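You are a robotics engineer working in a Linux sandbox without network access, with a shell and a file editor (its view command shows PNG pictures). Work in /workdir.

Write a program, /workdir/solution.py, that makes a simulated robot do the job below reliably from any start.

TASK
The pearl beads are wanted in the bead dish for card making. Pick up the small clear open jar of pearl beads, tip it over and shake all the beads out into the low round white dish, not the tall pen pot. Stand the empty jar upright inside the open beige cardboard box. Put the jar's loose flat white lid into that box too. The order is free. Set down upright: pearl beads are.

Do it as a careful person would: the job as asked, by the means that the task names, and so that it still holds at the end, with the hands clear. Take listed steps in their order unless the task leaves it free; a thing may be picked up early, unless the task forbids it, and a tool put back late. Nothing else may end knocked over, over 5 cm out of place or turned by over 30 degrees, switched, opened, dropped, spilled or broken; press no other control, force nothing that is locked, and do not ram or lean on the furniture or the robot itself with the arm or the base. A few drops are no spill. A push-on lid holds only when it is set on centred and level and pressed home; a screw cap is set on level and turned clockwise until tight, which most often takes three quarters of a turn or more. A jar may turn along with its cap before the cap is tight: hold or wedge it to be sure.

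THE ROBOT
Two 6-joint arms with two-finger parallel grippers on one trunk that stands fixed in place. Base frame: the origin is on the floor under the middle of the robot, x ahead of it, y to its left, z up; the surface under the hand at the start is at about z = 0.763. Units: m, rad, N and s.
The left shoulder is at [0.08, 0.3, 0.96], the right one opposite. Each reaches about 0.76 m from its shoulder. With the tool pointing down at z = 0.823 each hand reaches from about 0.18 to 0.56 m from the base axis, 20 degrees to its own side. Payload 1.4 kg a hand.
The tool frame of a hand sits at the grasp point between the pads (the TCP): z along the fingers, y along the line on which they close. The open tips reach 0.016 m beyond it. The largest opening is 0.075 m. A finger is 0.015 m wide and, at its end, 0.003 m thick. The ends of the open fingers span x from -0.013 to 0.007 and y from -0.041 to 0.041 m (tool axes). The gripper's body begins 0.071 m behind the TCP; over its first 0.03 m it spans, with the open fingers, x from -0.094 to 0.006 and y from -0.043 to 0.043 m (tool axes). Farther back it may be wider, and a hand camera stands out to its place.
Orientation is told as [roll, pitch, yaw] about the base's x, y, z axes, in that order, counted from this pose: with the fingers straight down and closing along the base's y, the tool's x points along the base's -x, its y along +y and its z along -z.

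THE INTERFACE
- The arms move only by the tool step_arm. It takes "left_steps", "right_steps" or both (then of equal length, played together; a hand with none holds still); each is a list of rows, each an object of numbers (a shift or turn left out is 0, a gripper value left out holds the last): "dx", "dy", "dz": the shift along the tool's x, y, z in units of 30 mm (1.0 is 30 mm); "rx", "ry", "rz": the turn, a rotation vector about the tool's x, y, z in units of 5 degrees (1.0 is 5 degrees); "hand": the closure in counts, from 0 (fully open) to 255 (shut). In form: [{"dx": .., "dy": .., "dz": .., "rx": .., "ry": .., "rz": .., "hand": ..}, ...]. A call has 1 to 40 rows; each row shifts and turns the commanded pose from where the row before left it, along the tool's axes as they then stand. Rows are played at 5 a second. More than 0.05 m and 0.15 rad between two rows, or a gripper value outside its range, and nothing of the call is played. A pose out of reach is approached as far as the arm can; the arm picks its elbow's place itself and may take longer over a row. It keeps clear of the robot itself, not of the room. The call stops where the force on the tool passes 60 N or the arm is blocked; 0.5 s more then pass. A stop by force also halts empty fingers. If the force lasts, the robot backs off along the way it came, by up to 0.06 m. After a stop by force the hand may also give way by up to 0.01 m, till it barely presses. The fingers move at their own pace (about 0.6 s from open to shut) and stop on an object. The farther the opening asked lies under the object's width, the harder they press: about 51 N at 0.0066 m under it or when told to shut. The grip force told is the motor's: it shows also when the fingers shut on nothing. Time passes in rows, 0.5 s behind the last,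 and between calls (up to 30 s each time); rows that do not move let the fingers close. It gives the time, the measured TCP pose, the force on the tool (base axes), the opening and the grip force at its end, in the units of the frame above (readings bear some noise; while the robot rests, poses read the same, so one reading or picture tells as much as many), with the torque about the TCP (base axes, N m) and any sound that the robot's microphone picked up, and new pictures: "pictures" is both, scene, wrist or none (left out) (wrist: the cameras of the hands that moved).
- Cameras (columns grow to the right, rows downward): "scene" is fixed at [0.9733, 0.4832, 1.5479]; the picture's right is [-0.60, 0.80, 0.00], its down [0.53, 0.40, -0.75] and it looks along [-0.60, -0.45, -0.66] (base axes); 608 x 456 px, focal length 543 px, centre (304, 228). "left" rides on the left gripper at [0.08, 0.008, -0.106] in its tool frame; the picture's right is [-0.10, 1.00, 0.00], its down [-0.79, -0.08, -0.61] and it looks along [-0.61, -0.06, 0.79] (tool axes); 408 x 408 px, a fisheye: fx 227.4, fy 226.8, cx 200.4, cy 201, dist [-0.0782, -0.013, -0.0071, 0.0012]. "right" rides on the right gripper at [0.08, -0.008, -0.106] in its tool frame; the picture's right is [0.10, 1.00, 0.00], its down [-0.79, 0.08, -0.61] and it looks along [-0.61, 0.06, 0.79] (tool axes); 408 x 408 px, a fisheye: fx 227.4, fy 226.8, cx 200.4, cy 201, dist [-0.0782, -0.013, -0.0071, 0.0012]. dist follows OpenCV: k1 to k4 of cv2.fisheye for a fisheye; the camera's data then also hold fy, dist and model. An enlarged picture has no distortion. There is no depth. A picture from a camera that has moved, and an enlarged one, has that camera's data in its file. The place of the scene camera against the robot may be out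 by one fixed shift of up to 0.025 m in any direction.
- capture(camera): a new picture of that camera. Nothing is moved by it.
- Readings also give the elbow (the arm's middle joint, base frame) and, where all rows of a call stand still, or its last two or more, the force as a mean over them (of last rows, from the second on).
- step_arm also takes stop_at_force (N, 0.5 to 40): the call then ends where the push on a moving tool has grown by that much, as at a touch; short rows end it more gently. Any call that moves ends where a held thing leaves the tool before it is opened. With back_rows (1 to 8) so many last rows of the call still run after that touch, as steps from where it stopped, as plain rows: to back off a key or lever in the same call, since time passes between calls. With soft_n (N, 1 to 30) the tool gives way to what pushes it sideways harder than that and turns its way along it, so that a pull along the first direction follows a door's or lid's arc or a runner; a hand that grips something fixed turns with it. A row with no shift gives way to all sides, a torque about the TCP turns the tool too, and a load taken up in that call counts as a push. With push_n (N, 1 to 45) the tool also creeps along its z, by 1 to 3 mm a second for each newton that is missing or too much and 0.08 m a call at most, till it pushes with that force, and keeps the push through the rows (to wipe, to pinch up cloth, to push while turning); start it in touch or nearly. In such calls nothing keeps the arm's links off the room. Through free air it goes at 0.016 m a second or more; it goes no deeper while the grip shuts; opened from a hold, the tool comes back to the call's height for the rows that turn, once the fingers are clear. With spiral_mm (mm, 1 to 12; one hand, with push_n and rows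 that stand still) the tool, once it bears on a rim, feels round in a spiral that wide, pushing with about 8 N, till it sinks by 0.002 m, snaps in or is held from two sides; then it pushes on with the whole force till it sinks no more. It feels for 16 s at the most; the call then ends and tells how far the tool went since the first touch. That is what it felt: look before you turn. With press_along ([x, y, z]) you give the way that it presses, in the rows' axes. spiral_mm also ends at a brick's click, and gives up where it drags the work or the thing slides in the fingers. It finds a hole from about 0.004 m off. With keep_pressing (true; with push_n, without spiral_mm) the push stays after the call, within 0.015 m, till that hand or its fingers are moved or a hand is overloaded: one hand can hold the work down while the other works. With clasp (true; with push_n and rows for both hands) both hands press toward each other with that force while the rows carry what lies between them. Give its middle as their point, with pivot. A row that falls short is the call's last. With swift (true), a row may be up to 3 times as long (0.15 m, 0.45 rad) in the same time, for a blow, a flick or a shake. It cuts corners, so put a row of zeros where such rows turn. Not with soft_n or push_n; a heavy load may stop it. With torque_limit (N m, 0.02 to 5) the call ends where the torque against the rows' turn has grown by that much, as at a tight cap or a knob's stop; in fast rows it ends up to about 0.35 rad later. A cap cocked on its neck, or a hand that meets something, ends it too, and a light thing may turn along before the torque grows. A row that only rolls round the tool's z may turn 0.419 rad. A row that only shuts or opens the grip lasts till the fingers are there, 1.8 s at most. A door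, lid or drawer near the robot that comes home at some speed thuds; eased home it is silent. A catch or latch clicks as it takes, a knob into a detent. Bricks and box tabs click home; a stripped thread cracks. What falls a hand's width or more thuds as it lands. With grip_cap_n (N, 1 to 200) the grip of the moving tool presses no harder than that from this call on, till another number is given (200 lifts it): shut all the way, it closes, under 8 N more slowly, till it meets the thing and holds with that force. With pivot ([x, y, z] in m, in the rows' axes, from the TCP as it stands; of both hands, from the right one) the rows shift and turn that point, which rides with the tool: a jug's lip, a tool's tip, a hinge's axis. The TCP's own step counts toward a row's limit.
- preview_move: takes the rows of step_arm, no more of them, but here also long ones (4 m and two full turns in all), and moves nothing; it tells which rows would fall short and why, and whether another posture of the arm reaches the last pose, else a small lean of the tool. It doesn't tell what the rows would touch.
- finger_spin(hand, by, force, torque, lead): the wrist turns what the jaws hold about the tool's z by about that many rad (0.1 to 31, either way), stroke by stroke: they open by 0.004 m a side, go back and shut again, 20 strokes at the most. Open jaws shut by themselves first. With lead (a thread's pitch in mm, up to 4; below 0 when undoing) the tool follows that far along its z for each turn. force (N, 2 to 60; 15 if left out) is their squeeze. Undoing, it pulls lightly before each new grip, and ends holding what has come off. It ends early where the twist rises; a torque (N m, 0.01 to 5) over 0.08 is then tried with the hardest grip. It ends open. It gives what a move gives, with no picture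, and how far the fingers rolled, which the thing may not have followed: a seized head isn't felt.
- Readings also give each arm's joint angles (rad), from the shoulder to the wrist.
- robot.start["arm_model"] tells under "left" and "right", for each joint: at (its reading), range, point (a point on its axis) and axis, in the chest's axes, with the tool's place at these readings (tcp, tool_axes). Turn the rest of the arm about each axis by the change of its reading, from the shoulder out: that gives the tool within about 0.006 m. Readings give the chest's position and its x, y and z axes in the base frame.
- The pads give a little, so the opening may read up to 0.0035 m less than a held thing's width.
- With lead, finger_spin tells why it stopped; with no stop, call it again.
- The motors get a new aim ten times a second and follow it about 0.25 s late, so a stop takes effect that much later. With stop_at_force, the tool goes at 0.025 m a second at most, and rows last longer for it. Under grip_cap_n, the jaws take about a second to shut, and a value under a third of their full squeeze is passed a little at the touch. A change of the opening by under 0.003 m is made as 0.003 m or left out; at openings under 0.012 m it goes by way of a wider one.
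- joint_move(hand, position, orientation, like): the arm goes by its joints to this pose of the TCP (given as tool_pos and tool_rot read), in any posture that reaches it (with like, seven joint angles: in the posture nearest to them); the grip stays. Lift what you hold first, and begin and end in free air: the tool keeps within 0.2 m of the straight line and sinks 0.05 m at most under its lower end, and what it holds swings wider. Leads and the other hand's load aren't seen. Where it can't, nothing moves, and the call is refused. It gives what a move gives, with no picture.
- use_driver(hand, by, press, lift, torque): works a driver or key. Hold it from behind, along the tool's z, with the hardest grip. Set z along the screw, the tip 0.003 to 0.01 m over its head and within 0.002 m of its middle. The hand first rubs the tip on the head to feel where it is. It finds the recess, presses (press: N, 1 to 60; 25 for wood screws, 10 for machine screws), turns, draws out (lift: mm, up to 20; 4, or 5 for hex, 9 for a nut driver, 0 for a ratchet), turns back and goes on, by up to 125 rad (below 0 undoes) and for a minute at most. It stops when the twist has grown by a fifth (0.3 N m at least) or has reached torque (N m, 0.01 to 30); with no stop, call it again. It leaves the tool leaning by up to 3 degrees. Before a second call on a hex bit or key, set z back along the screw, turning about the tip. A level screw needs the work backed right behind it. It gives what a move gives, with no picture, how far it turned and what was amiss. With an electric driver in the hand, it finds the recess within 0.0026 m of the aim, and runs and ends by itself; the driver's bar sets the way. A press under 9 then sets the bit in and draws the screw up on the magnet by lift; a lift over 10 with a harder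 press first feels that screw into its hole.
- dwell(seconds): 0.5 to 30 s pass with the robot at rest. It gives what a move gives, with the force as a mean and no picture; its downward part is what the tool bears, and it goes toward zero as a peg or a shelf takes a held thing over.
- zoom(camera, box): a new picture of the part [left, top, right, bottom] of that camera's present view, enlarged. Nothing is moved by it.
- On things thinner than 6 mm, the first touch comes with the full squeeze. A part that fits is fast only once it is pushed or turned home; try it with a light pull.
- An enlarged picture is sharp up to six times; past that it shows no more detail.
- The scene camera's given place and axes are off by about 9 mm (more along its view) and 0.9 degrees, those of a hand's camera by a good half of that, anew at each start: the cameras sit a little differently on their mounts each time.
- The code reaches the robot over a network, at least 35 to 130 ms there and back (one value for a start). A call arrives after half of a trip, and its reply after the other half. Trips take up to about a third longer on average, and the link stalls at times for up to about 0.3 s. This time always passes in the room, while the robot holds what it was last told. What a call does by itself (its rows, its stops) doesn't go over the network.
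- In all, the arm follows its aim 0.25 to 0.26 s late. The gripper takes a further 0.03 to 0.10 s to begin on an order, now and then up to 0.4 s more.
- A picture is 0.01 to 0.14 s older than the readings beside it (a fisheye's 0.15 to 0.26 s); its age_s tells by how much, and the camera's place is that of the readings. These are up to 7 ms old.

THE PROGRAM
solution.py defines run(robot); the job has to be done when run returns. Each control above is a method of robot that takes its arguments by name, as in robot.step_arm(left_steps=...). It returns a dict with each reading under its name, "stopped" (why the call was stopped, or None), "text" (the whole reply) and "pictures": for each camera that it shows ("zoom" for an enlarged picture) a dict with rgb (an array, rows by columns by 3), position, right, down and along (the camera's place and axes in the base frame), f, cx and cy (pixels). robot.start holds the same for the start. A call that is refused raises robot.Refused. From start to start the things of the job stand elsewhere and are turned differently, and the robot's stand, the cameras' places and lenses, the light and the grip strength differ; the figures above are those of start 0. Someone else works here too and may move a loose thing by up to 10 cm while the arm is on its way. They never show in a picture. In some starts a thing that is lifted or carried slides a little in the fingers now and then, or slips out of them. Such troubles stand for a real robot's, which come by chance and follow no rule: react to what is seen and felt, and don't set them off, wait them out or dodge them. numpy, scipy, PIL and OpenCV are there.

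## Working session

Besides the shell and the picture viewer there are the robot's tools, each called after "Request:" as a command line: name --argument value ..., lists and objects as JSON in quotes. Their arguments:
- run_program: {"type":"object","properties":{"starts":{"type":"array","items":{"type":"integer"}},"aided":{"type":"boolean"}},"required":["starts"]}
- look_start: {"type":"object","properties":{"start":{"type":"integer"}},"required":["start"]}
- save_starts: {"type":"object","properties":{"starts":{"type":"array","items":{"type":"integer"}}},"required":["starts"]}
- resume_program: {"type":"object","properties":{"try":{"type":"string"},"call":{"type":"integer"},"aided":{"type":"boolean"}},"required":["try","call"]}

Start 0 reads:
time_s: 0.0
left_tool_pos: [0.3961, 0.3026, 0.8847]
left_tool_rot: [0.004, 0.004, -0.002]
left_contact_force: [-0.7, 0.1, 0.2]
left_ft_torque: [-0.01, -0.01, 0.0]
left_grip_width: 0.075
left_grasp_force: 0.1
left_joint angles: [-0.005, 0.466, 0.0, 1.63, 1.049, 1.574, -0.007]
left_elbow: [0.1991, 0.3012, 1.196]
right_tool_pos: [0.3955, -0.3023, 0.8838]
right_tool_rot: [-0.003, 0.007, 0.0]
right_contact_force: [-0.4, -0.3, 0.4]
right_ft_torque: [0.0, -0.01, -0.02]
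right_grip_width: 0.075
right_grasp_force: 0.0
right_joint angles: [-0.005, 0.468, 0.0, 1.63, 1.049, 1.574, -0.003]
right_elbow: [0.1991, -0.301, 1.1959]
chest position: [0.0, 0.0001, 0.96]
chest axes: [[1.0, 0.0, 0.0], [0.0, 1.0, 0.0], [0.0, 0.0, 1.0]]
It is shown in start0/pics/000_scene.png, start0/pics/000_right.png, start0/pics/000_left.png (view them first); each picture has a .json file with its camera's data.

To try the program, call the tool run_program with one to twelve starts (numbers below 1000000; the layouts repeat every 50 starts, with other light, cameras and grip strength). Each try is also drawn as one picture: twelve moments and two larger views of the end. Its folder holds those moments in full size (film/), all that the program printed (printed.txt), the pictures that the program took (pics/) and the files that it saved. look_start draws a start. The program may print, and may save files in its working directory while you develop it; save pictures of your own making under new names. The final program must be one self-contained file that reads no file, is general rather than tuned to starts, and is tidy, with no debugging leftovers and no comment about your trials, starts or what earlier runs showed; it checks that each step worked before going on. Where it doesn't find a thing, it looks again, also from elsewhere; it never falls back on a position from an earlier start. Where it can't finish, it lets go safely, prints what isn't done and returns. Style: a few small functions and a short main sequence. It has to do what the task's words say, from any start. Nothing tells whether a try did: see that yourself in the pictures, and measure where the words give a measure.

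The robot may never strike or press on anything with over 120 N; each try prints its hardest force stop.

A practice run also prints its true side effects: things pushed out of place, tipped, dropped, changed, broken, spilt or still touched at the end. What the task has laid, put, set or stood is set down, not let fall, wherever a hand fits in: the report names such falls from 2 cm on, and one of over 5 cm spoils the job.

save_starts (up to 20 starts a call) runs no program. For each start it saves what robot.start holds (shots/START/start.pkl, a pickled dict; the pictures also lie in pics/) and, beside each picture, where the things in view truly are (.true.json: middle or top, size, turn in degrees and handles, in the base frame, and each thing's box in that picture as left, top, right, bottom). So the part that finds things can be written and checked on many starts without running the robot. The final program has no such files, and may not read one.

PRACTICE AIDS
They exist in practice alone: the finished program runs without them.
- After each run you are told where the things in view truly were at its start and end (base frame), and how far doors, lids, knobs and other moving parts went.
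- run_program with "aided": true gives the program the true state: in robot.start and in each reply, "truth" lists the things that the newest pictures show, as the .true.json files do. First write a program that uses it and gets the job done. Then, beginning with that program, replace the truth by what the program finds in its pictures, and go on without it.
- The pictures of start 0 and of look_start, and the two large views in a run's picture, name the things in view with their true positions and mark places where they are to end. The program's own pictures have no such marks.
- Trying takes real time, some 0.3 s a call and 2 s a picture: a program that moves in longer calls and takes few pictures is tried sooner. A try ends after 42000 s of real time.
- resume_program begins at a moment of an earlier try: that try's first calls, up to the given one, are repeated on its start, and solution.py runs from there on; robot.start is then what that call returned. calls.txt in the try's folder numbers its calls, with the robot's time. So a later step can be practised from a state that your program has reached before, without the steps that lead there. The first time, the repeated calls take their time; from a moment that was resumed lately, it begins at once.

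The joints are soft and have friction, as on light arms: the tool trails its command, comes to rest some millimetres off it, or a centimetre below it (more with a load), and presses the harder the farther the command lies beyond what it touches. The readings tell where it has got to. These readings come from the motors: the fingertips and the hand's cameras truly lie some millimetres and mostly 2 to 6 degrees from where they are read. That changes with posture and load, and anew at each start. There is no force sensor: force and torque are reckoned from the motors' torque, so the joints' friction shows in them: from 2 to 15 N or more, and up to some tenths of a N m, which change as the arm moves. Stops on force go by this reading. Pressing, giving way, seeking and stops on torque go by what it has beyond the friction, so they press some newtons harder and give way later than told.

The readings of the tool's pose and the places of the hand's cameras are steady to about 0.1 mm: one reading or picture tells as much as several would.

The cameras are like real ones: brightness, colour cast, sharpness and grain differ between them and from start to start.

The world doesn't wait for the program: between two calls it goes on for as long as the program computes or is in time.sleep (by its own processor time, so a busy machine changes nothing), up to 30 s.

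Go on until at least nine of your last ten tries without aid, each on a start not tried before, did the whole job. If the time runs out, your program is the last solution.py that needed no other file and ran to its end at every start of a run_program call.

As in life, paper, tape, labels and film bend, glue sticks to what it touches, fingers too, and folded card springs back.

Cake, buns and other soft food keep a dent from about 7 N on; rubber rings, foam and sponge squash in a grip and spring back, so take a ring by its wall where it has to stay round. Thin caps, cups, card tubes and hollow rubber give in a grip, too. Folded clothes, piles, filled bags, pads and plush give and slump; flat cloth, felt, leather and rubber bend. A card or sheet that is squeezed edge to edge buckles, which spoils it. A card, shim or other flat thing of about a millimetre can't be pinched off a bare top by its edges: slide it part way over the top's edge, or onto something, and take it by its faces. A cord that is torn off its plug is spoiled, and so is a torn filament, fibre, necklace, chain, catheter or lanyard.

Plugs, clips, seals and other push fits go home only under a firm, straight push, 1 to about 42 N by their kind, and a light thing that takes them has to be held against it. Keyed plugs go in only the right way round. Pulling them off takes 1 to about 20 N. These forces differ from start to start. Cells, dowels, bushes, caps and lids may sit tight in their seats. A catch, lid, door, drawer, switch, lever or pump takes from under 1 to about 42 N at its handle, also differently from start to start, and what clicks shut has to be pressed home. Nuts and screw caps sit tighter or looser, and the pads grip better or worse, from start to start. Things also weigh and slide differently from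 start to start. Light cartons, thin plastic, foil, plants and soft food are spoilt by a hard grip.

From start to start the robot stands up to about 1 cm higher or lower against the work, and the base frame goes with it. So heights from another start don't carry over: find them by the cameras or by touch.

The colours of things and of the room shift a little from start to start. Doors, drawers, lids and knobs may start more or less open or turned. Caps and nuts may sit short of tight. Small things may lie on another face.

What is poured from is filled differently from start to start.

```bash
cd /workdir; ls -laR . | head -50; cat start0/pics/*.json; nproc; free -g; python -V; pip list 2>/dev/null
```

```text
.:
total 16
drwxr-xr-x  4 agent agent 4096 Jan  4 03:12 .
drwxr-xr-x 22 root  root  4096 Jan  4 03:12 ..
drwxr-xr-x  2 agent agent 4096 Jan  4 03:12 pics
drwxr-xr-x  3 agent agent 4096 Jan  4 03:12 start0

./pics:
total 8
drwxr-xr-x 2 agent agent 4096 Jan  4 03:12 .
drwxr-xr-x 4 agent agent 4096 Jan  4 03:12 ..

./start0:
total 12
drwxr-xr-x 3 agent agent 4096 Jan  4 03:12 .
drwxr-xr-x 4 agent agent 4096 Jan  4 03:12 ..
drwxr-xr-x 2 agent agent 4096 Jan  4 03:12 pics

./start0/pics:
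total 816
drwxr-xr-x 2 agent agent   4096 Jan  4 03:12 .
drwxr-xr-x 3 agent agent   4096 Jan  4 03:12 ..
-rw-r--r-- 1 agent agent    276 Jan  1  1970 000_left.json
-rw-r--r-- 1 agent agent 217148 Jan  1  1970 000_left.png
-rw-r--r-- 1 agent agent    276 Jan  1  1970 000_right.json
-rw-r--r-- 1 agent agent 206250 Jan  1  1970 000_right.png
-rw-r--r-- 1 agent agent    197 Jan  1  1970 000_scene.json
-rw-r--r-- 1 agent agent 383473 Jan  1  1970 000_scene.png
{"position": [0.3164, 0.3104, 0.9914], "right": [0.0986, 0.9951, 0.0045], "down": [0.7885, -0.0809, 0.6097], "along": [0.6071, -0.0566, -0.7927], "f": 227.4, "cx": 200.4, "cy": 201.0, "fy": 226.8, "dist": [-0.0782, -0.013, -0.0071, 0.0012], "model": "fisheye", "age_s": 0.189}{"position": [0.3158, -0.3079, 0.991], "right": [-0.0968, 0.9953, -0.0026], "down": [0.7903, 0.0784, 0.6078], "along": [0.6051, 0.0568, -0.7941], "f": 227.4, "cx": 200.4, "cy": 201.0, "fy": 226.8, "dist": [-0.0782, -0.013, -0.0071, 0.0012], "model": "fisheye", "age_s": 0.225}{"position": [0.9733, 0.4832, 1.5479], "right": [-0.601, 0.7993, 0.0], "down": [0.5254, 0.3951, -0.7536], "along": [-0.6023, -0.4529, -0.6574], "f": 542.6, "cx": 304.0, "cy": 228.0, "age_s": 0.026}2
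               total        used        free      shared  buff/cache   available
Mem:               3           0           3           0           0           3
Swap:              0           0           0
Python 3.13.15
```

View /workdir/start0/pics/000_scene.png

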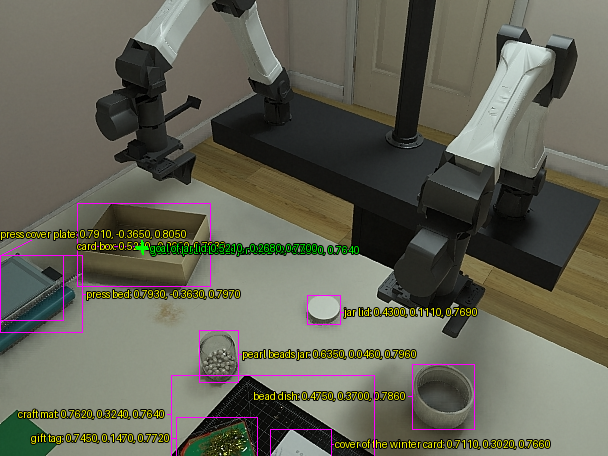

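View /workdir/start0/pics/000_right.png

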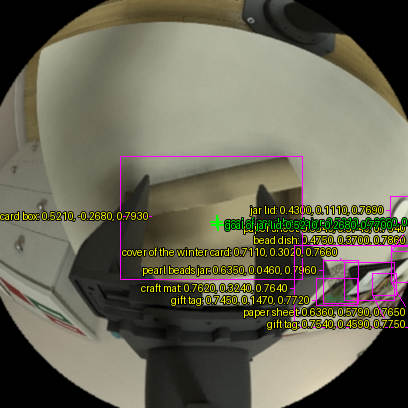

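View /workdir/start0/pics/000_left.png

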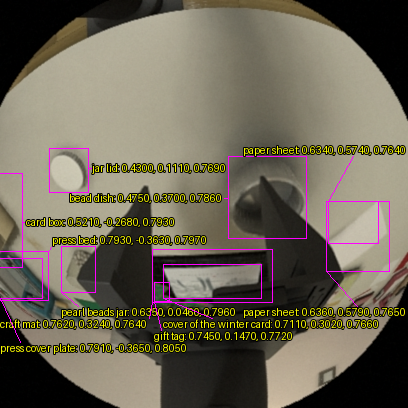

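Request:
save_starts --starts '[0,1,2,3,4,5,6,7,8,9,10,11,12,13,14,15,16,17,18,19]'

```text
shots/0: start.pkl, pics/000_scene.true.json, pics/000_right.true.json, pics/000_left.true.json
shots/1: start.pkl, pics/000_scene.true.json, pics/000_right.true.json, pics/000_left.true.json
shots/2: start.pkl, pics/000_scene.true.json, pics/000_right.true.json, pics/000_left.true.json
shots/3: start.pkl, pics/000_scene.true.json, pics/000_right.true.json, pics/000_left.true.json
shots/4: start.pkl, pics/000_scene.true.json, pics/000_right.true.json, pics/000_left.true.json
shots/5: start.pkl, pics/000_scene.true.json, pics/000_right.true.json, pics/000_left.true.json
shots/6: start.pkl, pics/000_scene.true.json, pics/000_right.true.json, pics/000_left.true.json
shots/7: start.pkl, pics/000_scene.true.json, pics/000_right.true.json, pics/000_left.true.json
shots/8: start.pkl, pics/000_scene.true.json, pics/000_right.true.json, pics/000_left.true.json
shots/9: start.pkl, pics/000_scene.true.json, pics/000_right.true.json, pics/000_left.true.json
shots/10: start.pkl, pics/000_scene.true.json, pics/000_right.true.json, pics/000_left.true.json
shots/11: start.pkl, pics/000_scene.true.json, pics/000_right.true.json, pics/000_left.true.json
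shots/12: start.pkl, pics/000_scene.true.json, pics/000_right.true.json, pics/000_left.true.json
shots/13: start.pkl, pics/000_scene.true.json, pics/000_right.true.json, pics/000_left.true.json
shots/14: start.pkl, pics/000_scene.true.json, pics/000_right.true.json, pics/000_left.true.json
shots/15: start.pkl, pics/000_scene.true.json, pics/000_right.true.json, pics/000_left.true.json
shots/16: start.pkl, pics/000_scene.true.json, pics/000_right.true.json, pics/000_left.true.json
shots/17: start.pkl, pics/000_scene.true.json, pics/000_right.true.json, pics/000_left.true.json
shots/18: start.pkl, pics/000_scene.true.json, pics/000_right.true.json, pics/000_left.true.json
shots/19: start.pkl, pics/000_scene.true.json, pics/000_right.true.json, pics/000_left.true.json
```

```bash
cd /workdir; ls -R shots/0; cat shots/0/pics/000_scene.true.json; echo; python -c "
import pickle
s=pickle.load(open('shots/0/start.pkl','rb'))
for k,v in s.items():
    if k=='pictures':
        for c,p in v.items(): print(c,{a:(b if a!='rgb' else b.shape) for a,b in p.items()})
    else: print(k,':',v)
"; python -c "import cv2,scipy,numpy,PIL;print(cv2.__version__,scipy.__version__,numpy.__version__,PIL.__version__)"; python -c "import matplotlib"; python -c "import torch"; python -c "import sklearn"
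```

```text
shots/0:
pics
start.pkl

shots/0/pics:
000_left.json
000_left.png
000_left.true.json
000_right.json
000_right.png
000_right.true.json
000_scene.json
000_scene.png
000_scene.true.json
{"time_s": 0.0, "things": [{"name": "pearl beads jar", "centre": [0.635, 0.046, 0.796], "size": [0.058, 0.058, 0.066], "yaw": -95.0, "tilt": 0, "foot_top_z": [0.763, 0.829], "box": [199, 330, 238, 382]}, {"name": "bead dish", "centre": [0.475, 0.37, 0.786], "size": [0.09, 0.088, 0.046], "yaw": -39.0, "tilt": 0, "foot_top_z": [0.763, 0.809], "box": [412, 364, 474, 429]}, {"name": "card box", "top": [0.521, -0.268, 0.764], "size": [0.144, 0.208], "yaw": -153.0}, {"name": "jar lid", "centre": [0.43, 0.111, 0.769], "size": [0.059, 0.059, 0.012], "yaw": -88.0, "tilt": 0, "foot_top_z": [0.763, 0.775], "box": [307, 295, 340, 324]}, {"name": "card box", "centre": [0.521, -0.268, 0.793], "size": [0.15, 0.215, 0.06], "yaw": -153.0, "tilt": 0, "foot_top_z": [0.763, 0.823], "box": [77, 203, 210, 286]}, {"name": "cover of the winter card", "centre": [0.711, 0.302, 0.766], "handles": [[0.649, 0.299, 0.766]], "moves": "turns", "axis": [-0.04, 1.0, 0.0], "pivot": [0.774, 0.305, 0.766], "now": -0.0, "shut_open": [0.0, 170.0], "box": [270, 429, 331, 456]}, {"name": "paper sheet", "centre": [0.634, 0.574, 0.764], "corners": [[0.759, 0.546, 0.766], [0.608, 0.7, 0.763], [0.508, 0.603, 0.763], [0.659, 0.448, 0.766]], "top_z": 0.766, "own_corners": [[0.608, 0.7, 0.763], [0.508, 0.603, 0.763], [0.659, 0.448, 0.766], [0.759, 0.546, 0.766]], "lies_open": 1.0}, {"name": "paper sheet", "centre": [0.636, 0.579, 0.765], "corners": [[0.762, 0.553, 0.766], [0.608, 0.704, 0.763], [0.51, 0.605, 0.763], [0.664, 0.454, 0.766]], "top_z": 0.767, "own_corners": [[0.608, 0.704, 0.763], [0.51, 0.605, 0.763], [0.664, 0.454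, 0.766], [0.762, 0.553, 0.766]], "lies_open": 1.0}, {"name": "craft mat", "centre": [0.762, 0.324, 0.764], "size": [0.457, 0.305, 0.003], "yaw": -88.0, "tilt": 0, "foot_top_z": [0.763, 0.766], "box": [171, 375, 374, 456]}, {"name": "gift tag", "centre": [0.745, 0.147, 0.772], "size": [0.082, 0.107, 0.01], "yaw": -122.0, "tilt": 1, "foot_top_z": [0.766, 0.779], "box": [177, 418, 257, 456]}, {"name": "gift tag", "centre": [0.754, 0.459, 0.775], "size": [0.09, 0.106, 0.01], "yaw": -74.0, "tilt": 5, "foot_top_z": [0.766, 0.784]}, {"name": "press cover plate", "centre": [0.791, -0.365, 0.805], "handles": [[0.692, -0.329, 0.806]], "moves": "turns", "axis": [1.0, 0.04, 0.0], "pivot": [0.796, -0.429, 0.806], "now": 0.0, "shut_open": [0.0, 108.0], "box": [0, 255, 63, 320]}, {"name": "press bed", "centre": [0.793, -0.363, 0.797], "moves": "slides", "axis": [1.0, 0.04, 0.0], "now": 0.0, "shut_open": [0.0, 0.25], "box": [0, 255, 82, 332]}]}
stopped : None
text : time_s: 0.0
left_tool_pos: [0.3961, 0.3026, 0.8847]
left_tool_rot: [0.004, 0.004, -0.002]
left_contact_force: [-0.7, 0.1, 0.2]
left_ft_torque: [-0.01, -0.01, 0.0]
left_grip_width: 0.075
left_grasp_force: 0.1
left_joint angles: [-0.005, 0.466, 0.0, 1.63, 1.049, 1.574, -0.007]
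left_elbow: [0.1991, 0.3012, 1.196]
right_tool_pos: [0.3955, -0.3023, 0.8838]
right_tool_rot: [-0.003, 0.007, 0.0]
right_contact_force: [-0.4, -0.3, 0.4]
right_ft_torque: [0.0, -0.01, -0.02]
right_grip_width: 0.075
right_grasp_force: 0.0
right_joint angles: [-0.005, 0.468, 0.0, 1.63, 1.049, 1.574, -0.003]
right_elbow: [0.1991, -0.301, 1.1959]
chest position: [0.0, 0.0001, 0.96]
chest axes: [[1.0, 0.0, 0.0], [0.0, 1.0, 0.0], [0.0, 0.0, 1.0]]
time_s : 0.0
left_tool_pos : [0.3961, 0.3026, 0.8847]
left_tool_rot : [0.004, 0.004, -0.002]
left_contact_force : [-0.7, 0.1, 0.2]
left_ft_torque : [-0.01, -0.01, 0.0]
left_grip_width : 0.075
left_grasp_force : 0.1
left_joint angles : [-0.005, 0.466, 0.0, 1.63, 1.049, 1.574, -0.007]
left_elbow : [0.1991, 0.3012, 1.196]
right_tool_pos : [0.3955, -0.3023, 0.8838]
right_tool_rot : [-0.003, 0.007, 0.0]
right_contact_force : [-0.4, -0.3, 0.4]
right_ft_torque : [0.0, -0.01, -0.02]
right_grip_width : 0.075
right_grasp_force : 0.0
right_joint angles : [-0.005, 0.468, 0.0, 1.63, 1.049, 1.574, -0.003]
right_elbow : [0.1991, -0.301, 1.1959]
chest position : [0.0, 0.0001, 0.96]
chest axes : [[1.0, 0.0, 0.0], [0.0, 1.0, 0.0], [0.0, 0.0, 1.0]]
scene {'position': array([0.9733, 0.4832, 1.5479]), 'right': array([-0.601 ,  0.7993,  0.    ]), 'down': array([ 0.5254,  0.3951, -0.7536]), 'along': array([-0.6023, -0.4529, -0.6574]), 'f': 542.6, 'cx': 304.0, 'cy': 228.0, 'age_s': 0.026, 'rgb': (456, 608, 3)}
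right {'position': array([ 0.3158, -0.3079,  0.991 ]), 'right': array([-0.0968,  0.9953, -0.0026]), 'down': array([0.7903, 0.0784, 0.6078]), 'along': array([ 0.6051,  0.0568, -0.7941]), 'f': 227.4, 'cx': 200.4, 'cy': 201.0, 'fy': 226.8, 'dist': array([-0.0782, -0.013 , -0.0071,  0.0012]), 'model': 'fisheye', 'age_s': 0.225, 'rgb': (408, 408, 3)}
left {'position': array([0.3164, 0.3104, 0.9914]), 'right': array([0.0986, 0.9951, 0.0045]), 'down': array([ 0.7885, -0.0809,  0.6097]), 'along': array([ 0.6071, -0.0566, -0.7927]), 'f': 227.4, 'cx': 200.4, 'cy': 201.0, 'fy': 226.8, 'dist': array([-0.0782, -0.013 , -0.0071,  0.0012]), 'model': 'fisheye', 'age_s': 0.189, 'rgb': (408, 408, 3)}
arm_model : {'left': {'at': [-0.00506, 0.4667, 0.0, 1.62979, 1.04842, 1.57516, -0.00628], 'range': [[-2.58309, 3.01942], [-1.53589, 2.05949], [0.0, 0.0], [0.03491, 3.05433], [-1.53589, 1.53589], [0.03491, 3.10669], [-2.05949, 2.05949]], 'point': [[0.06, 0.3, -0.0409], [0.08, 0.3001, 0.0], [0.08, 0.3001, 0.0], [0.1988, 0.3007, 0.2358], [0.4408, 0.3019, 0.1647], [0.4801, 0.3021, 0.0905], [0.4404, 0.302, 0.0554]], 'axis': [[0.0, 0.0, -1.0], [-0.005, 1.0, 0.0], [0.0, 0.0, 0.0], [-0.005, 1.0, 0.0], [-0.005, 1.0, 0.0], [1.0, 0.005, -0.0035], [0.0035, -0.0043, 1.0]], 'slides': [False, False, False, False, False, False, False], 'tcp': [0.396, 0.3027, -0.0755], 'tool_axes': [[-1.0, 0.0013, 0.0035], [0.0013, 1.0, 0.0043], [-0.0035, 0.0043, -1.0]]}, 'right': {'at': [-0.00454, 0.46862, 0.0, 1.63014, 1.04912, 1.57446, -0.00367], 'range': [[-2.58309, 3.01942], [-1.53589, 2.05949], [0.0, 0.0], [0.03491, 3.05433], [-1.53589, 1.53589], [0.03491, 3.10669], [-2.05949, 2.05949]], 'point': [[0.06, -0.3, -0.0409], [0.08, -0.3001, 0.0], [0.08, -0.3001, 0.0], [0.1992, -0.3006, 0.2355], [0.4411, -0.3017, 0.164], [0.4801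, -0.3019, 0.0897], [0.4404, -0.3019, 0.0547]], 'axis': [[0.0, 0.0, 1.0], [0.0046, 1.0, 0.0], [0.0, 0.0, 0.0], [0.0046, 1.0, 0.0], [0.0046, 1.0, 0.0], [-1.0, 0.0046, 0.0062], [-0.0062, -0.0037, -1.0]], 'slides': [False, False, False, False, False, False, False], 'tcp': [0.3956, -0.3023, -0.0761], 'tool_axes': [[-1.0, 0.0008, 0.0062], [0.0008, 1.0, -0.0037], [-0.0062, -0.0037, -1.0]]}}
4.12.0 1.16.1 2.3.5 12.3.0Traceback (most recent call last):
  File "<string>", line 1, in <module>
    import matplotlib
ModuleNotFoundError: No module named 'matplotlib'
Traceback (most recent call last):
  File "<string>", line 1, in <module>
    import torch
ModuleNotFoundError: No module named 'torch'
Traceback (most recent call last):
  File "<string>", line 1, in <module>
    import sklearn
ModuleNotFoundError: No module named 'sklearn'
```

```bash
cd /workdir; mkdir -p dev/out; cat > dev/mont.py <<'E'
import pickle,sys,cv2,numpy as np
def mont(ims,cols):
    h=max(i.shape[0] for i in ims);w=max(i.shape[1] for i in ims)
    rows=(len(ims)+cols-1)//cols
    o=np.zeros((rows*h,cols*w,3),np.uint8)
    for k,i in enumerate(ims):
        o[k//cols*h:k//cols*h+i.shape[0],k%cols*w:k%cols*w+i.shape[1]]=i
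    return o
if __name__=='__main__':
    cam=sys.argv[1]; st=[int(a) for a in sys.argv[3:]]
    ims=[]
    for s in st:
        im=pickle.load(open(f'shots/{s}/start.pkl','rb'))['pictures'][cam]['rgb'][...,::-1].copy()
        cv2.putText(im,str(s),(5,20),0,0.7,(0,255,255),2); ims.append(im)
    cv2.imwrite(sys.argv[2],mont(ims,3))
E
python dev/mont.py scene dev/out/a.png 0 1 2 3 4 5 6 7 8;python dev/mont.py scene dev/out/b.png 9 10 11 12 13 14 15 16 17
```

```text
(no output)
```

View /workdir/dev/out/a.png

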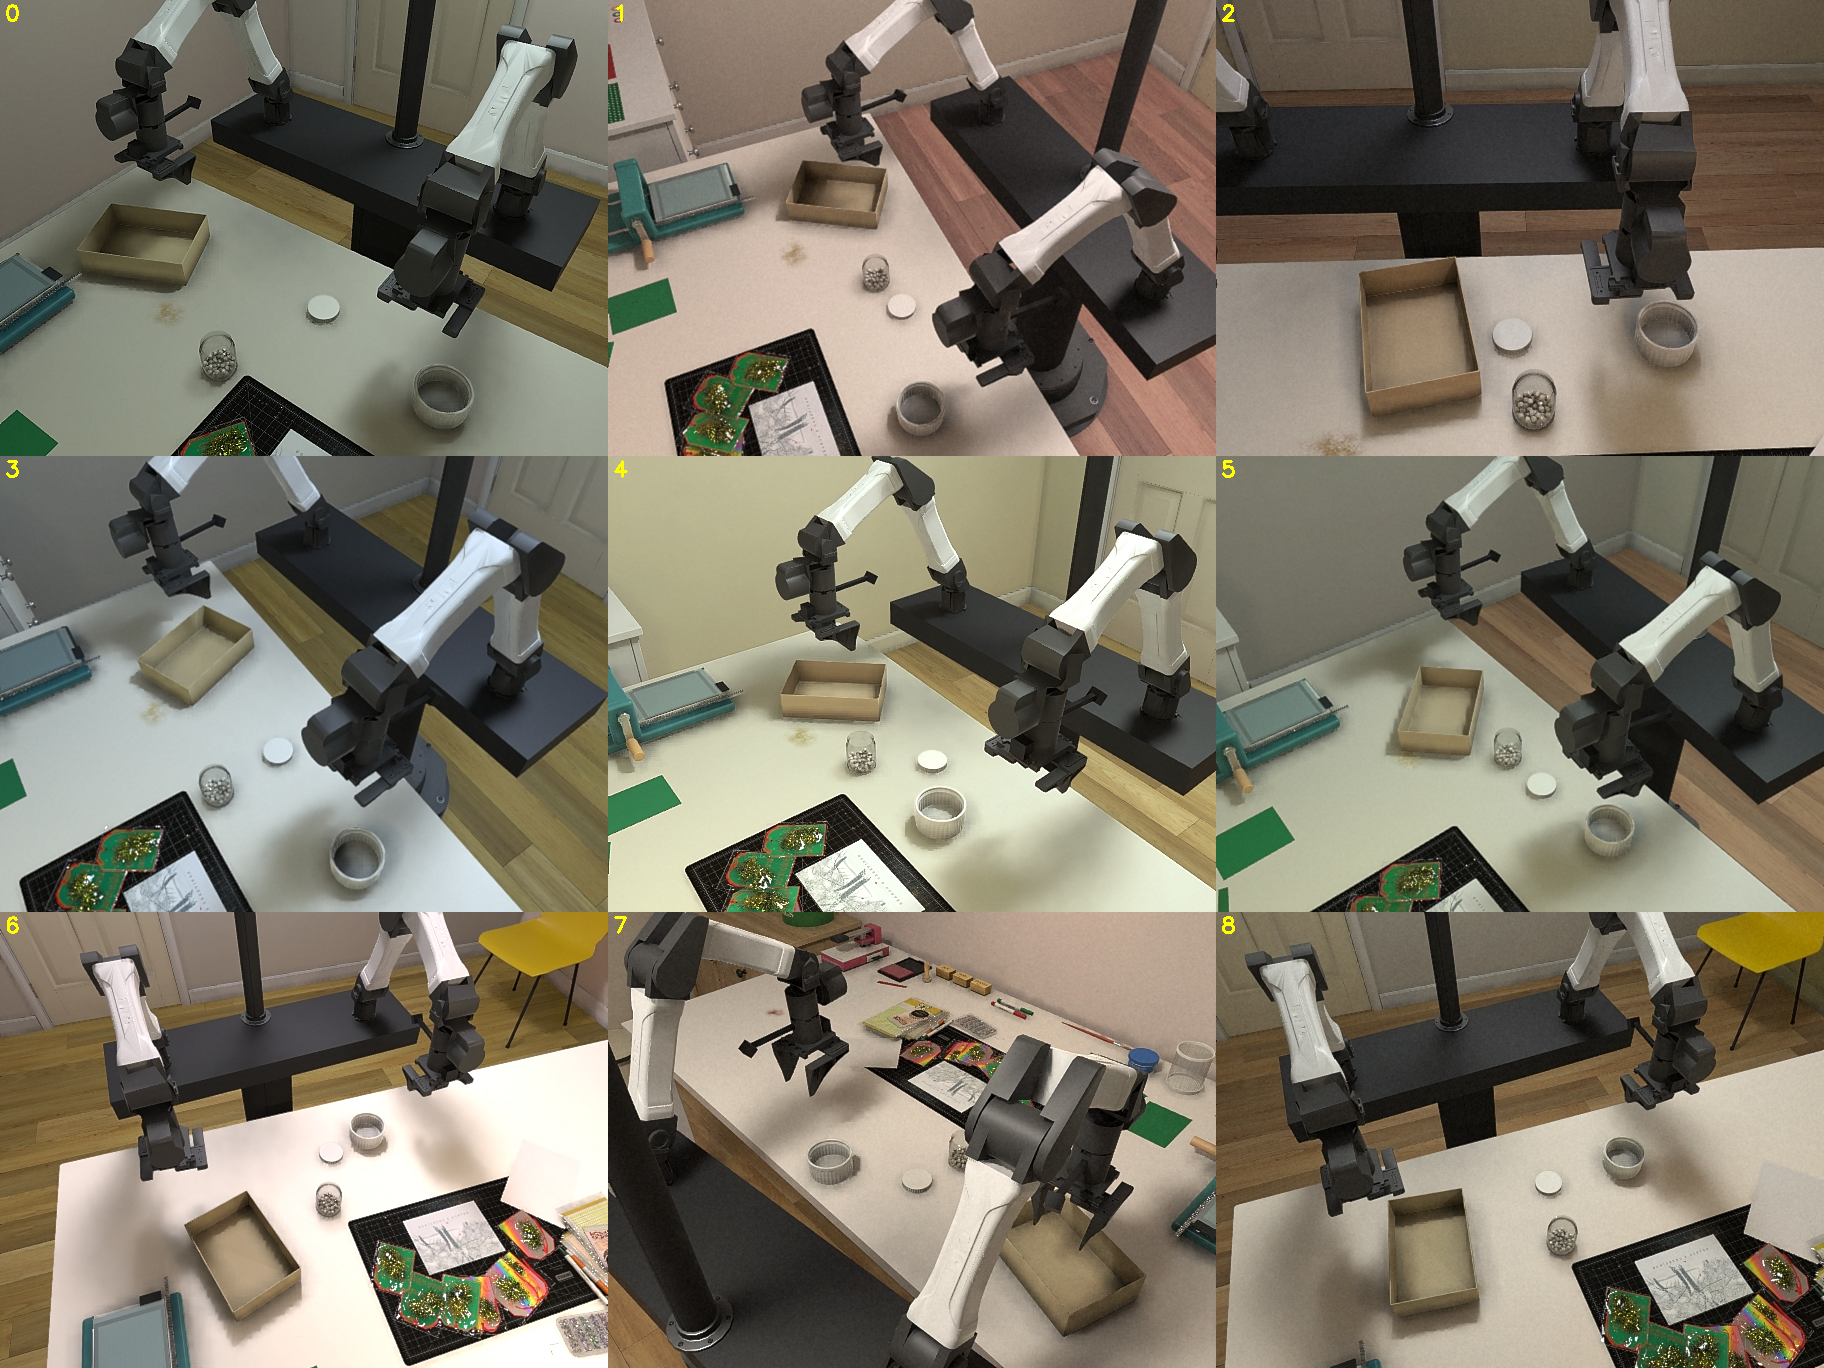

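View /workdir/dev/out/b.png

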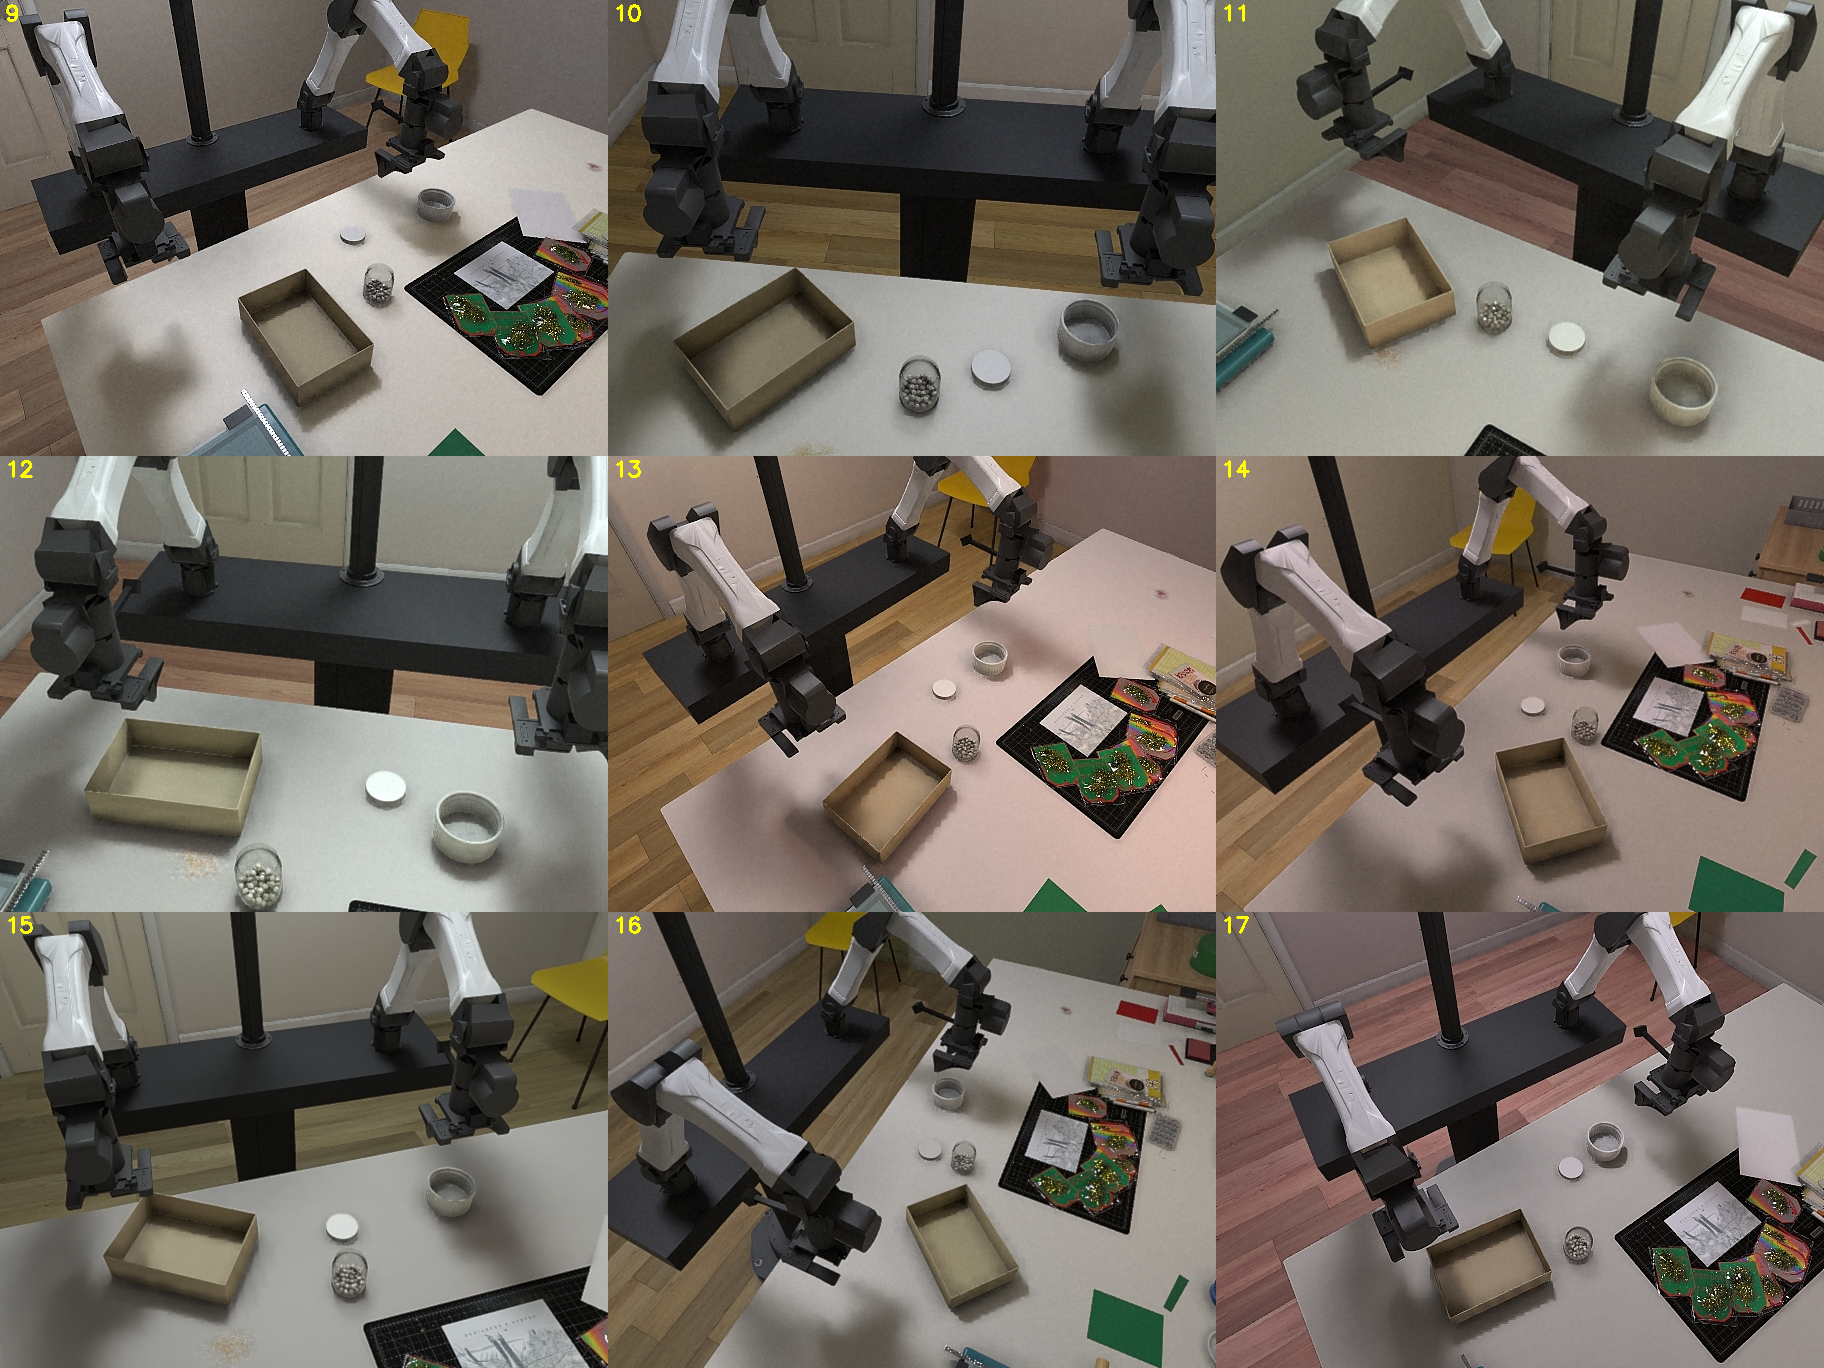

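Request:
save_starts --starts '[20,21,22,23,24,25,26,27,28,29,30,31,32,33,34,35,36,37,38,39]'

```text
shots/20: start.pkl, pics/000_scene.true.json, pics/000_right.true.json, pics/000_left.true.json
shots/21: start.pkl, pics/000_scene.true.json, pics/000_right.true.json, pics/000_left.true.json
shots/22: start.pkl, pics/000_scene.true.json, pics/000_right.true.json, pics/000_left.true.json
shots/23: start.pkl, pics/000_scene.true.json, pics/000_right.true.json, pics/000_left.true.json
shots/24: start.pkl, pics/000_scene.true.json, pics/000_right.true.json, pics/000_left.true.json
shots/25: start.pkl, pics/000_scene.true.json, pics/000_right.true.json, pics/000_left.true.json
shots/26: start.pkl, pics/000_scene.true.json, pics/000_right.true.json, pics/000_left.true.json
shots/27: start.pkl, pics/000_scene.true.json, pics/000_right.true.json, pics/000_left.true.json
shots/28: start.pkl, pics/000_scene.true.json, pics/000_right.true.json, pics/000_left.true.json
shots/29: start.pkl, pics/000_scene.true.json, pics/000_right.true.json, pics/000_left.true.json
shots/30: start.pkl, pics/000_scene.true.json, pics/000_right.true.json, pics/000_left.true.json
shots/31: start.pkl, pics/000_scene.true.json, pics/000_right.true.json, pics/000_left.true.json
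shots/32: start.pkl, pics/000_scene.true.json, pics/000_right.true.json, pics/000_left.true.json
shots/33: start.pkl, pics/000_scene.true.json, pics/000_right.true.json, pics/000_left.true.json
shots/34: start.pkl, pics/000_scene.true.json, pics/000_right.true.json, pics/000_left.true.json
shots/35: start.pkl, pics/000_scene.true.json, pics/000_right.true.json, pics/000_left.true.json
shots/36: start.pkl, pics/000_scene.true.json, pics/000_right.true.json, pics/000_left.true.json
shots/37: start.pkl, pics/000_scene.true.json, pics/000_right.true.json, pics/000_left.true.json
shots/38: start.pkl, pics/000_scene.true.json, pics/000_right.true.json, pics/000_left.true.json
shots/39: start.pkl, pics/000_scene.true.json, pics/000_right.true.json, pics/000_left.true.json
```

```bash
cd /workdir; cat > dev/tab.py <<'E'
import json,pickle,glob,numpy as np
names=set()
for s in range(40):
    T={}
    for c in ['scene','left','right']:
        for t in json.load(open(f'shots/{s}/pics/000_{c}.true.json'))['things']:
            if 'centre' in t: T.setdefault(t['name'],t); names.add(t['name'])
    st=pickle.load(open(f'shots/{s}/start.pkl','rb'))
    o=f'{s:2d} '
    for n in ['pearl beads jar','bead dish','jar lid','card box']:
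        t=T.get(n)
        o+=f"| {t['centre'][0]:.3f} {t['centre'][1]:6.3f} " if t else '| none '
        if t and n=='card box': o+=f"{t['yaw']:5.0f} z{t['foot_top_z'][0]:.3f}"
    o+=' '+' '.join(str([int(1000*a) for a in T[n]['size']]) for n in ['pearl beads jar','bead dish','jar lid','card box']).replace(' ','')
    p=st['pictures']['scene']
    print(o,np.round(p['position'],2),p['f'],st['left_tool_pos'][2])
print(names)
E
python dev/tab.py
```

```text
 0 | 0.635  0.046 | 0.475  0.370 | 0.430  0.111 | 0.521 -0.268  -153 z0.763 [58,58,66][90,88,46][59,59,12][150,215,60] [0.97 0.48 1.55] 542.6 0.8847
 1 | 0.505 -0.037 | 0.560  0.281 | 0.487  0.051 | 0.485 -0.298  -125 z0.752 [58,58,66][90,88,46][59,59,12][150,215,60] [0.8  0.74 1.87] 626.4 0.8855
 2 | 0.536  0.175 | 0.427  0.373 | 0.413  0.148 | 0.418  0.010   -79 z0.763 [58,58,66][90,88,46][59,59,12][150,215,60] [0.97 0.15 1.53] 626.4 0.8866
 3 | 0.606  0.117 | 0.486  0.370 | 0.467  0.109 | 0.470 -0.202   109 z0.758 [58,58,66][90,88,46][59,59,12][150,215,60] [0.73 0.58 1.62] 503.3 0.8905
 4 | 0.538 -0.034 | 0.520  0.182 | 0.425  0.050 | 0.450 -0.258  -133 z0.756 [58,58,66][90,88,46][59,59,12][150,215,60] [1.06 0.78 1.57] 626.4 0.8861
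 5 | 0.492  0.058 | 0.433  0.326 | 0.474  0.161 | 0.553 -0.119   -37 z0.756 [58,58,66][90,88,46][59,59,12][150,215,60] [0.95 0.82 1.73] 626.4 0.8856
 6 | 0.564 -0.017 | 0.407  0.153 | 0.430  0.046 | 0.616 -0.230   104 z0.755 [58,58,66][90,88,46][59,59,12][150,215,60] [ 1.   -0.25  1.64] 427.4 0.8905
 7 | 0.529 -0.022 | 0.341  0.166 | 0.425  0.011 | 0.424 -0.302   -22 z0.763 [58,58,66][90,88,46][59,59,12][150,215,60] [-0.19 -0.5   1.56] 565.1 0.8906
 8 | 0.599  0.012 | 0.474  0.225 | 0.461  0.049 | 0.524 -0.228    79 z0.754 [58,58,66][90,88,46][59,59,12][150,215,60] [ 0.95 -0.22  1.6 ] 463.9 0.885
 9 | 0.614  0.075 | 0.482  0.387 | 0.441  0.153 | 0.621 -0.114   -92 z0.762 [58,58,66][90,88,46][59,59,12][150,215,60] [ 1.03 -0.38  1.43] 431.8 0.8844
10 | 0.555  0.006 | 0.427  0.255 | 0.500  0.108 | 0.508 -0.226    49 z0.750 [58,58,66][90,88,46][59,59,12][150,215,60] [1.05 0.03 1.56] 610.5 0.8853
11 | 0.524  0.076 | 0.474  0.389 | 0.486  0.196 | 0.582 -0.110   157 z0.761 [58,58,66][90,88,46][59,59,12][150,215,60] [0.98 0.5  1.51] 577.7 0.8856
12 | 0.617 -0.050 | 0.485  0.206 | 0.421  0.093 | 0.470 -0.206     1 z0.764 [58,58,66][90,88,46][59,59,12][150,215,60] [1.05 0.09 1.47] 619.5 0.8856
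13 | 0.628 -0.048 | 0.499  0.206 | 0.477  0.054 | 0.593 -0.244  -176 z0.759 [58,58,66][90,88,46][59,59,12][150,215,60] [ 0.89 -0.49  1.57] 412.6 0.8843
14 | 0.569  0.063 | 0.429  0.277 | 0.423  0.075 | 0.592 -0.144    50 z0.754 [58,58,66][90,88,46][59,59,12][150,215,60] [ 0.82 -0.58  1.47] 416.5 0.889
15 | 0.599  0.049 | 0.464  0.289 | 0.485  0.071 | 0.475 -0.209   -29 z0.757 [58,58,66][90,88,46][59,59,12][150,215,60] [ 1.06 -0.14  1.52] 528.3 0.8848
16 | 0.553  0.089 | 0.428  0.285 | 0.463  0.092 | 0.627 -0.122  -130 z0.755 [58,58,66][90,88,46][59,59,12][150,215,60] [ 0.72 -0.52  1.6 ] 416.1 0.8846
17 | 0.583 -0.030 | 0.403  0.183 | 0.414  0.075 | 0.521 -0.212    -7 z0.757 [58,58,66][90,88,46][59,59,12][150,215,60] [ 0.8  -0.3   1.66] 424.2 0.8846
18 | 0.613  0.014 | 0.391  0.296 | 0.449  0.088 | 0.527 -0.283   -61 z0.768 [58,58,66][90,88,46][59,59,12][150,215,60] [0.75 0.58 1.58] 570.6 0.8853
19 | 0.600  0.010 | 0.369  0.277 | 0.421  0.171 | 0.464 -0.179   172 z0.749 [58,58,66][90,88,46][59,59,12][150,215,60] [ 0.84 -0.39  1.52] 423.6 0.8856
20 | 0.551  0.049 | 0.307  0.203 | 0.410  0.084 | 0.415 -0.198   168 z0.763 [58,58,66][90,88,46][59,59,12][150,215,60] [ 0.81 -0.11  1.64] 497.5 0.8984
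21 | 0.459  0.022 | 0.348  0.241 | 0.433  0.102 | 0.391 -0.168  -131 z0.759 [58,58,66][90,88,46][59,59,12][150,215,60] [ 0.93 -0.15  1.51] 502.0 0.8857
22 | 0.671  0.116 | 0.446  0.322 | 0.480  0.181 | 0.539 -0.102   146 z0.750 [58,58,66][90,88,46][59,59,12][150,215,60] [0.9  0.76 1.77] 626.4 0.8851
23 | 0.640  0.075 | 0.526  0.316 | 0.509  0.111 | 0.594 -0.162   123 z0.758 [58,58,66][90,88,46][59,59,12][150,215,60] [0.64 0.7  1.49] 530.4 0.8851
24 | 0.454 -0.005 | 0.531  0.373 | 0.437  0.122 | 0.661 -0.126   -99 z0.754 [58,58,66][90,88,46][59,59,12][150,215,60] [0.88 0.62 1.54] 576.0 0.8841
25 | 0.494 -0.081 | 0.482  0.193 | 0.507  0.014 | 0.600 -0.300  -167 z0.758 [58,58,66][90,88,46][59,59,12][150,215,60] [0.67 0.61 1.53] 570.3 0.889
26 | 0.568  0.025 | 0.564  0.350 | 0.499  0.102 | 0.681 -0.157   -59 z0.749 [58,58,66][90,88,46][59,59,12][150,215,60] [ 0.66 -0.64  1.52] 420.4 0.8852
27 | 0.728 -0.089 | 0.482  0.228 | 0.500  0.034 | 0.529 -0.231   103 z0.759 [58,58,66][90,88,46][59,59,12][150,215,60] [ 0.91 -0.39  1.59] 426.2 0.8854
28 | 0.568  0.111 | 0.543  0.359 | 0.455  0.119 | 0.581 -0.115   150 z0.767 [58,58,66][90,88,46][59,59,12][150,215,60] [0.77 0.64 1.53] 528.6 0.8847
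29 | 0.624  0.174 | 0.424  0.276 | 0.472  0.158 | 0.550 -0.158    43 z0.750 [58,58,66][90,88,46][59,59,12][150,215,60] [ 1.07 -0.6   1.78] 575.4 0.8849
30 | 0.635  0.069 | 0.596  0.189 | 0.498  0.080 | 0.600 -0.277  -139 z0.765 [58,58,66][90,88,46][59,59,12][150,215,60] [ 1.02 -0.55  1.49] 424.4 0.8853
31 | 0.634 -0.040 | 0.344  0.202 | 0.437  0.075 | 0.466 -0.269  -153 z0.759 [58,58,66][90,88,46][59,59,12][150,215,60] [0.98 0.05 1.6 ] 546.2 0.89
32 | 0.610 -0.029 | 0.628  0.200 | 0.513  0.088 | 0.708 -0.186    90 z0.758 [58,58,66][90,88,46][59,59,12][150,215,60] [ 0.52 -0.54  1.64] 503.0 0.8906
33 | 0.676 -0.028 | 0.362  0.262 | 0.423  0.073 | 0.477 -0.236   -41 z0.768 [58,58,66][90,88,46][59,59,12][150,215,60] [ 0.95 -0.56  1.4 ] 435.5 0.8907
34 | 0.416 -0.296 | 0.484 -0.035 | 0.401 -0.176 | 0.273 -0.495   118 z0.761 [58,58,66][90,88,46][59,59,12][150,215,60] [ 0.89 -0.53  1.66] 626.4 0.8844
35 | 0.628  0.116 | 0.418  0.290 | 0.489  0.159 | 0.558 -0.221    29 z0.767 [58,58,66][90,88,46][59,59,12][150,215,60] [ 0.54 -0.55  1.67] 409.0 0.8889
36 | 0.703 -0.009 | 0.420  0.255 | 0.447  0.121 | 0.480 -0.193    30 z0.761 [58,58,66][90,88,46][59,59,12][150,215,60] [ 0.89 -0.52  1.47] 436.9 0.8879
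37 | 0.424  0.011 | 0.513  0.264 | 0.408  0.187 | 0.635 -0.052   -86 z0.768 [58,58,66][90,88,46][59,59,12][150,215,60] [ 0.94 -0.79  1.66] 626.4 0.8854
38 | 0.603 -0.066 | 0.585  0.222 | 0.465  0.075 | 0.569 -0.289   141 z0.766 [58,58,66][90,88,46][59,59,12][150,215,60] [ 0.96 -0.31  1.68] 436.9 0.8855
39 | 0.674 -0.060 | 0.579  0.155 | 0.465  0.064 | 0.420 -0.217  -169 z0.754 [58,58,66][90,88,46][59,59,12][150,215,60] [0.81 0.32 1.6 ] 538.3 0.8859
{'pearl beads jar', 'paper sheet', 'winter card', 'gift tag', 'cover of the winter card', 'press cover plate', 'press bed', 'jar lid', 'card box', 'craft mat', 'bead dish'}
```

```bash
cd /workdir; python dev/mont.py scene dev/out/a.png 20 24 26 27 30 32 34 37 39; python dev/mont.py left dev/out/b.png 0 2 7 20 34 37
```

```text
(no output)
```

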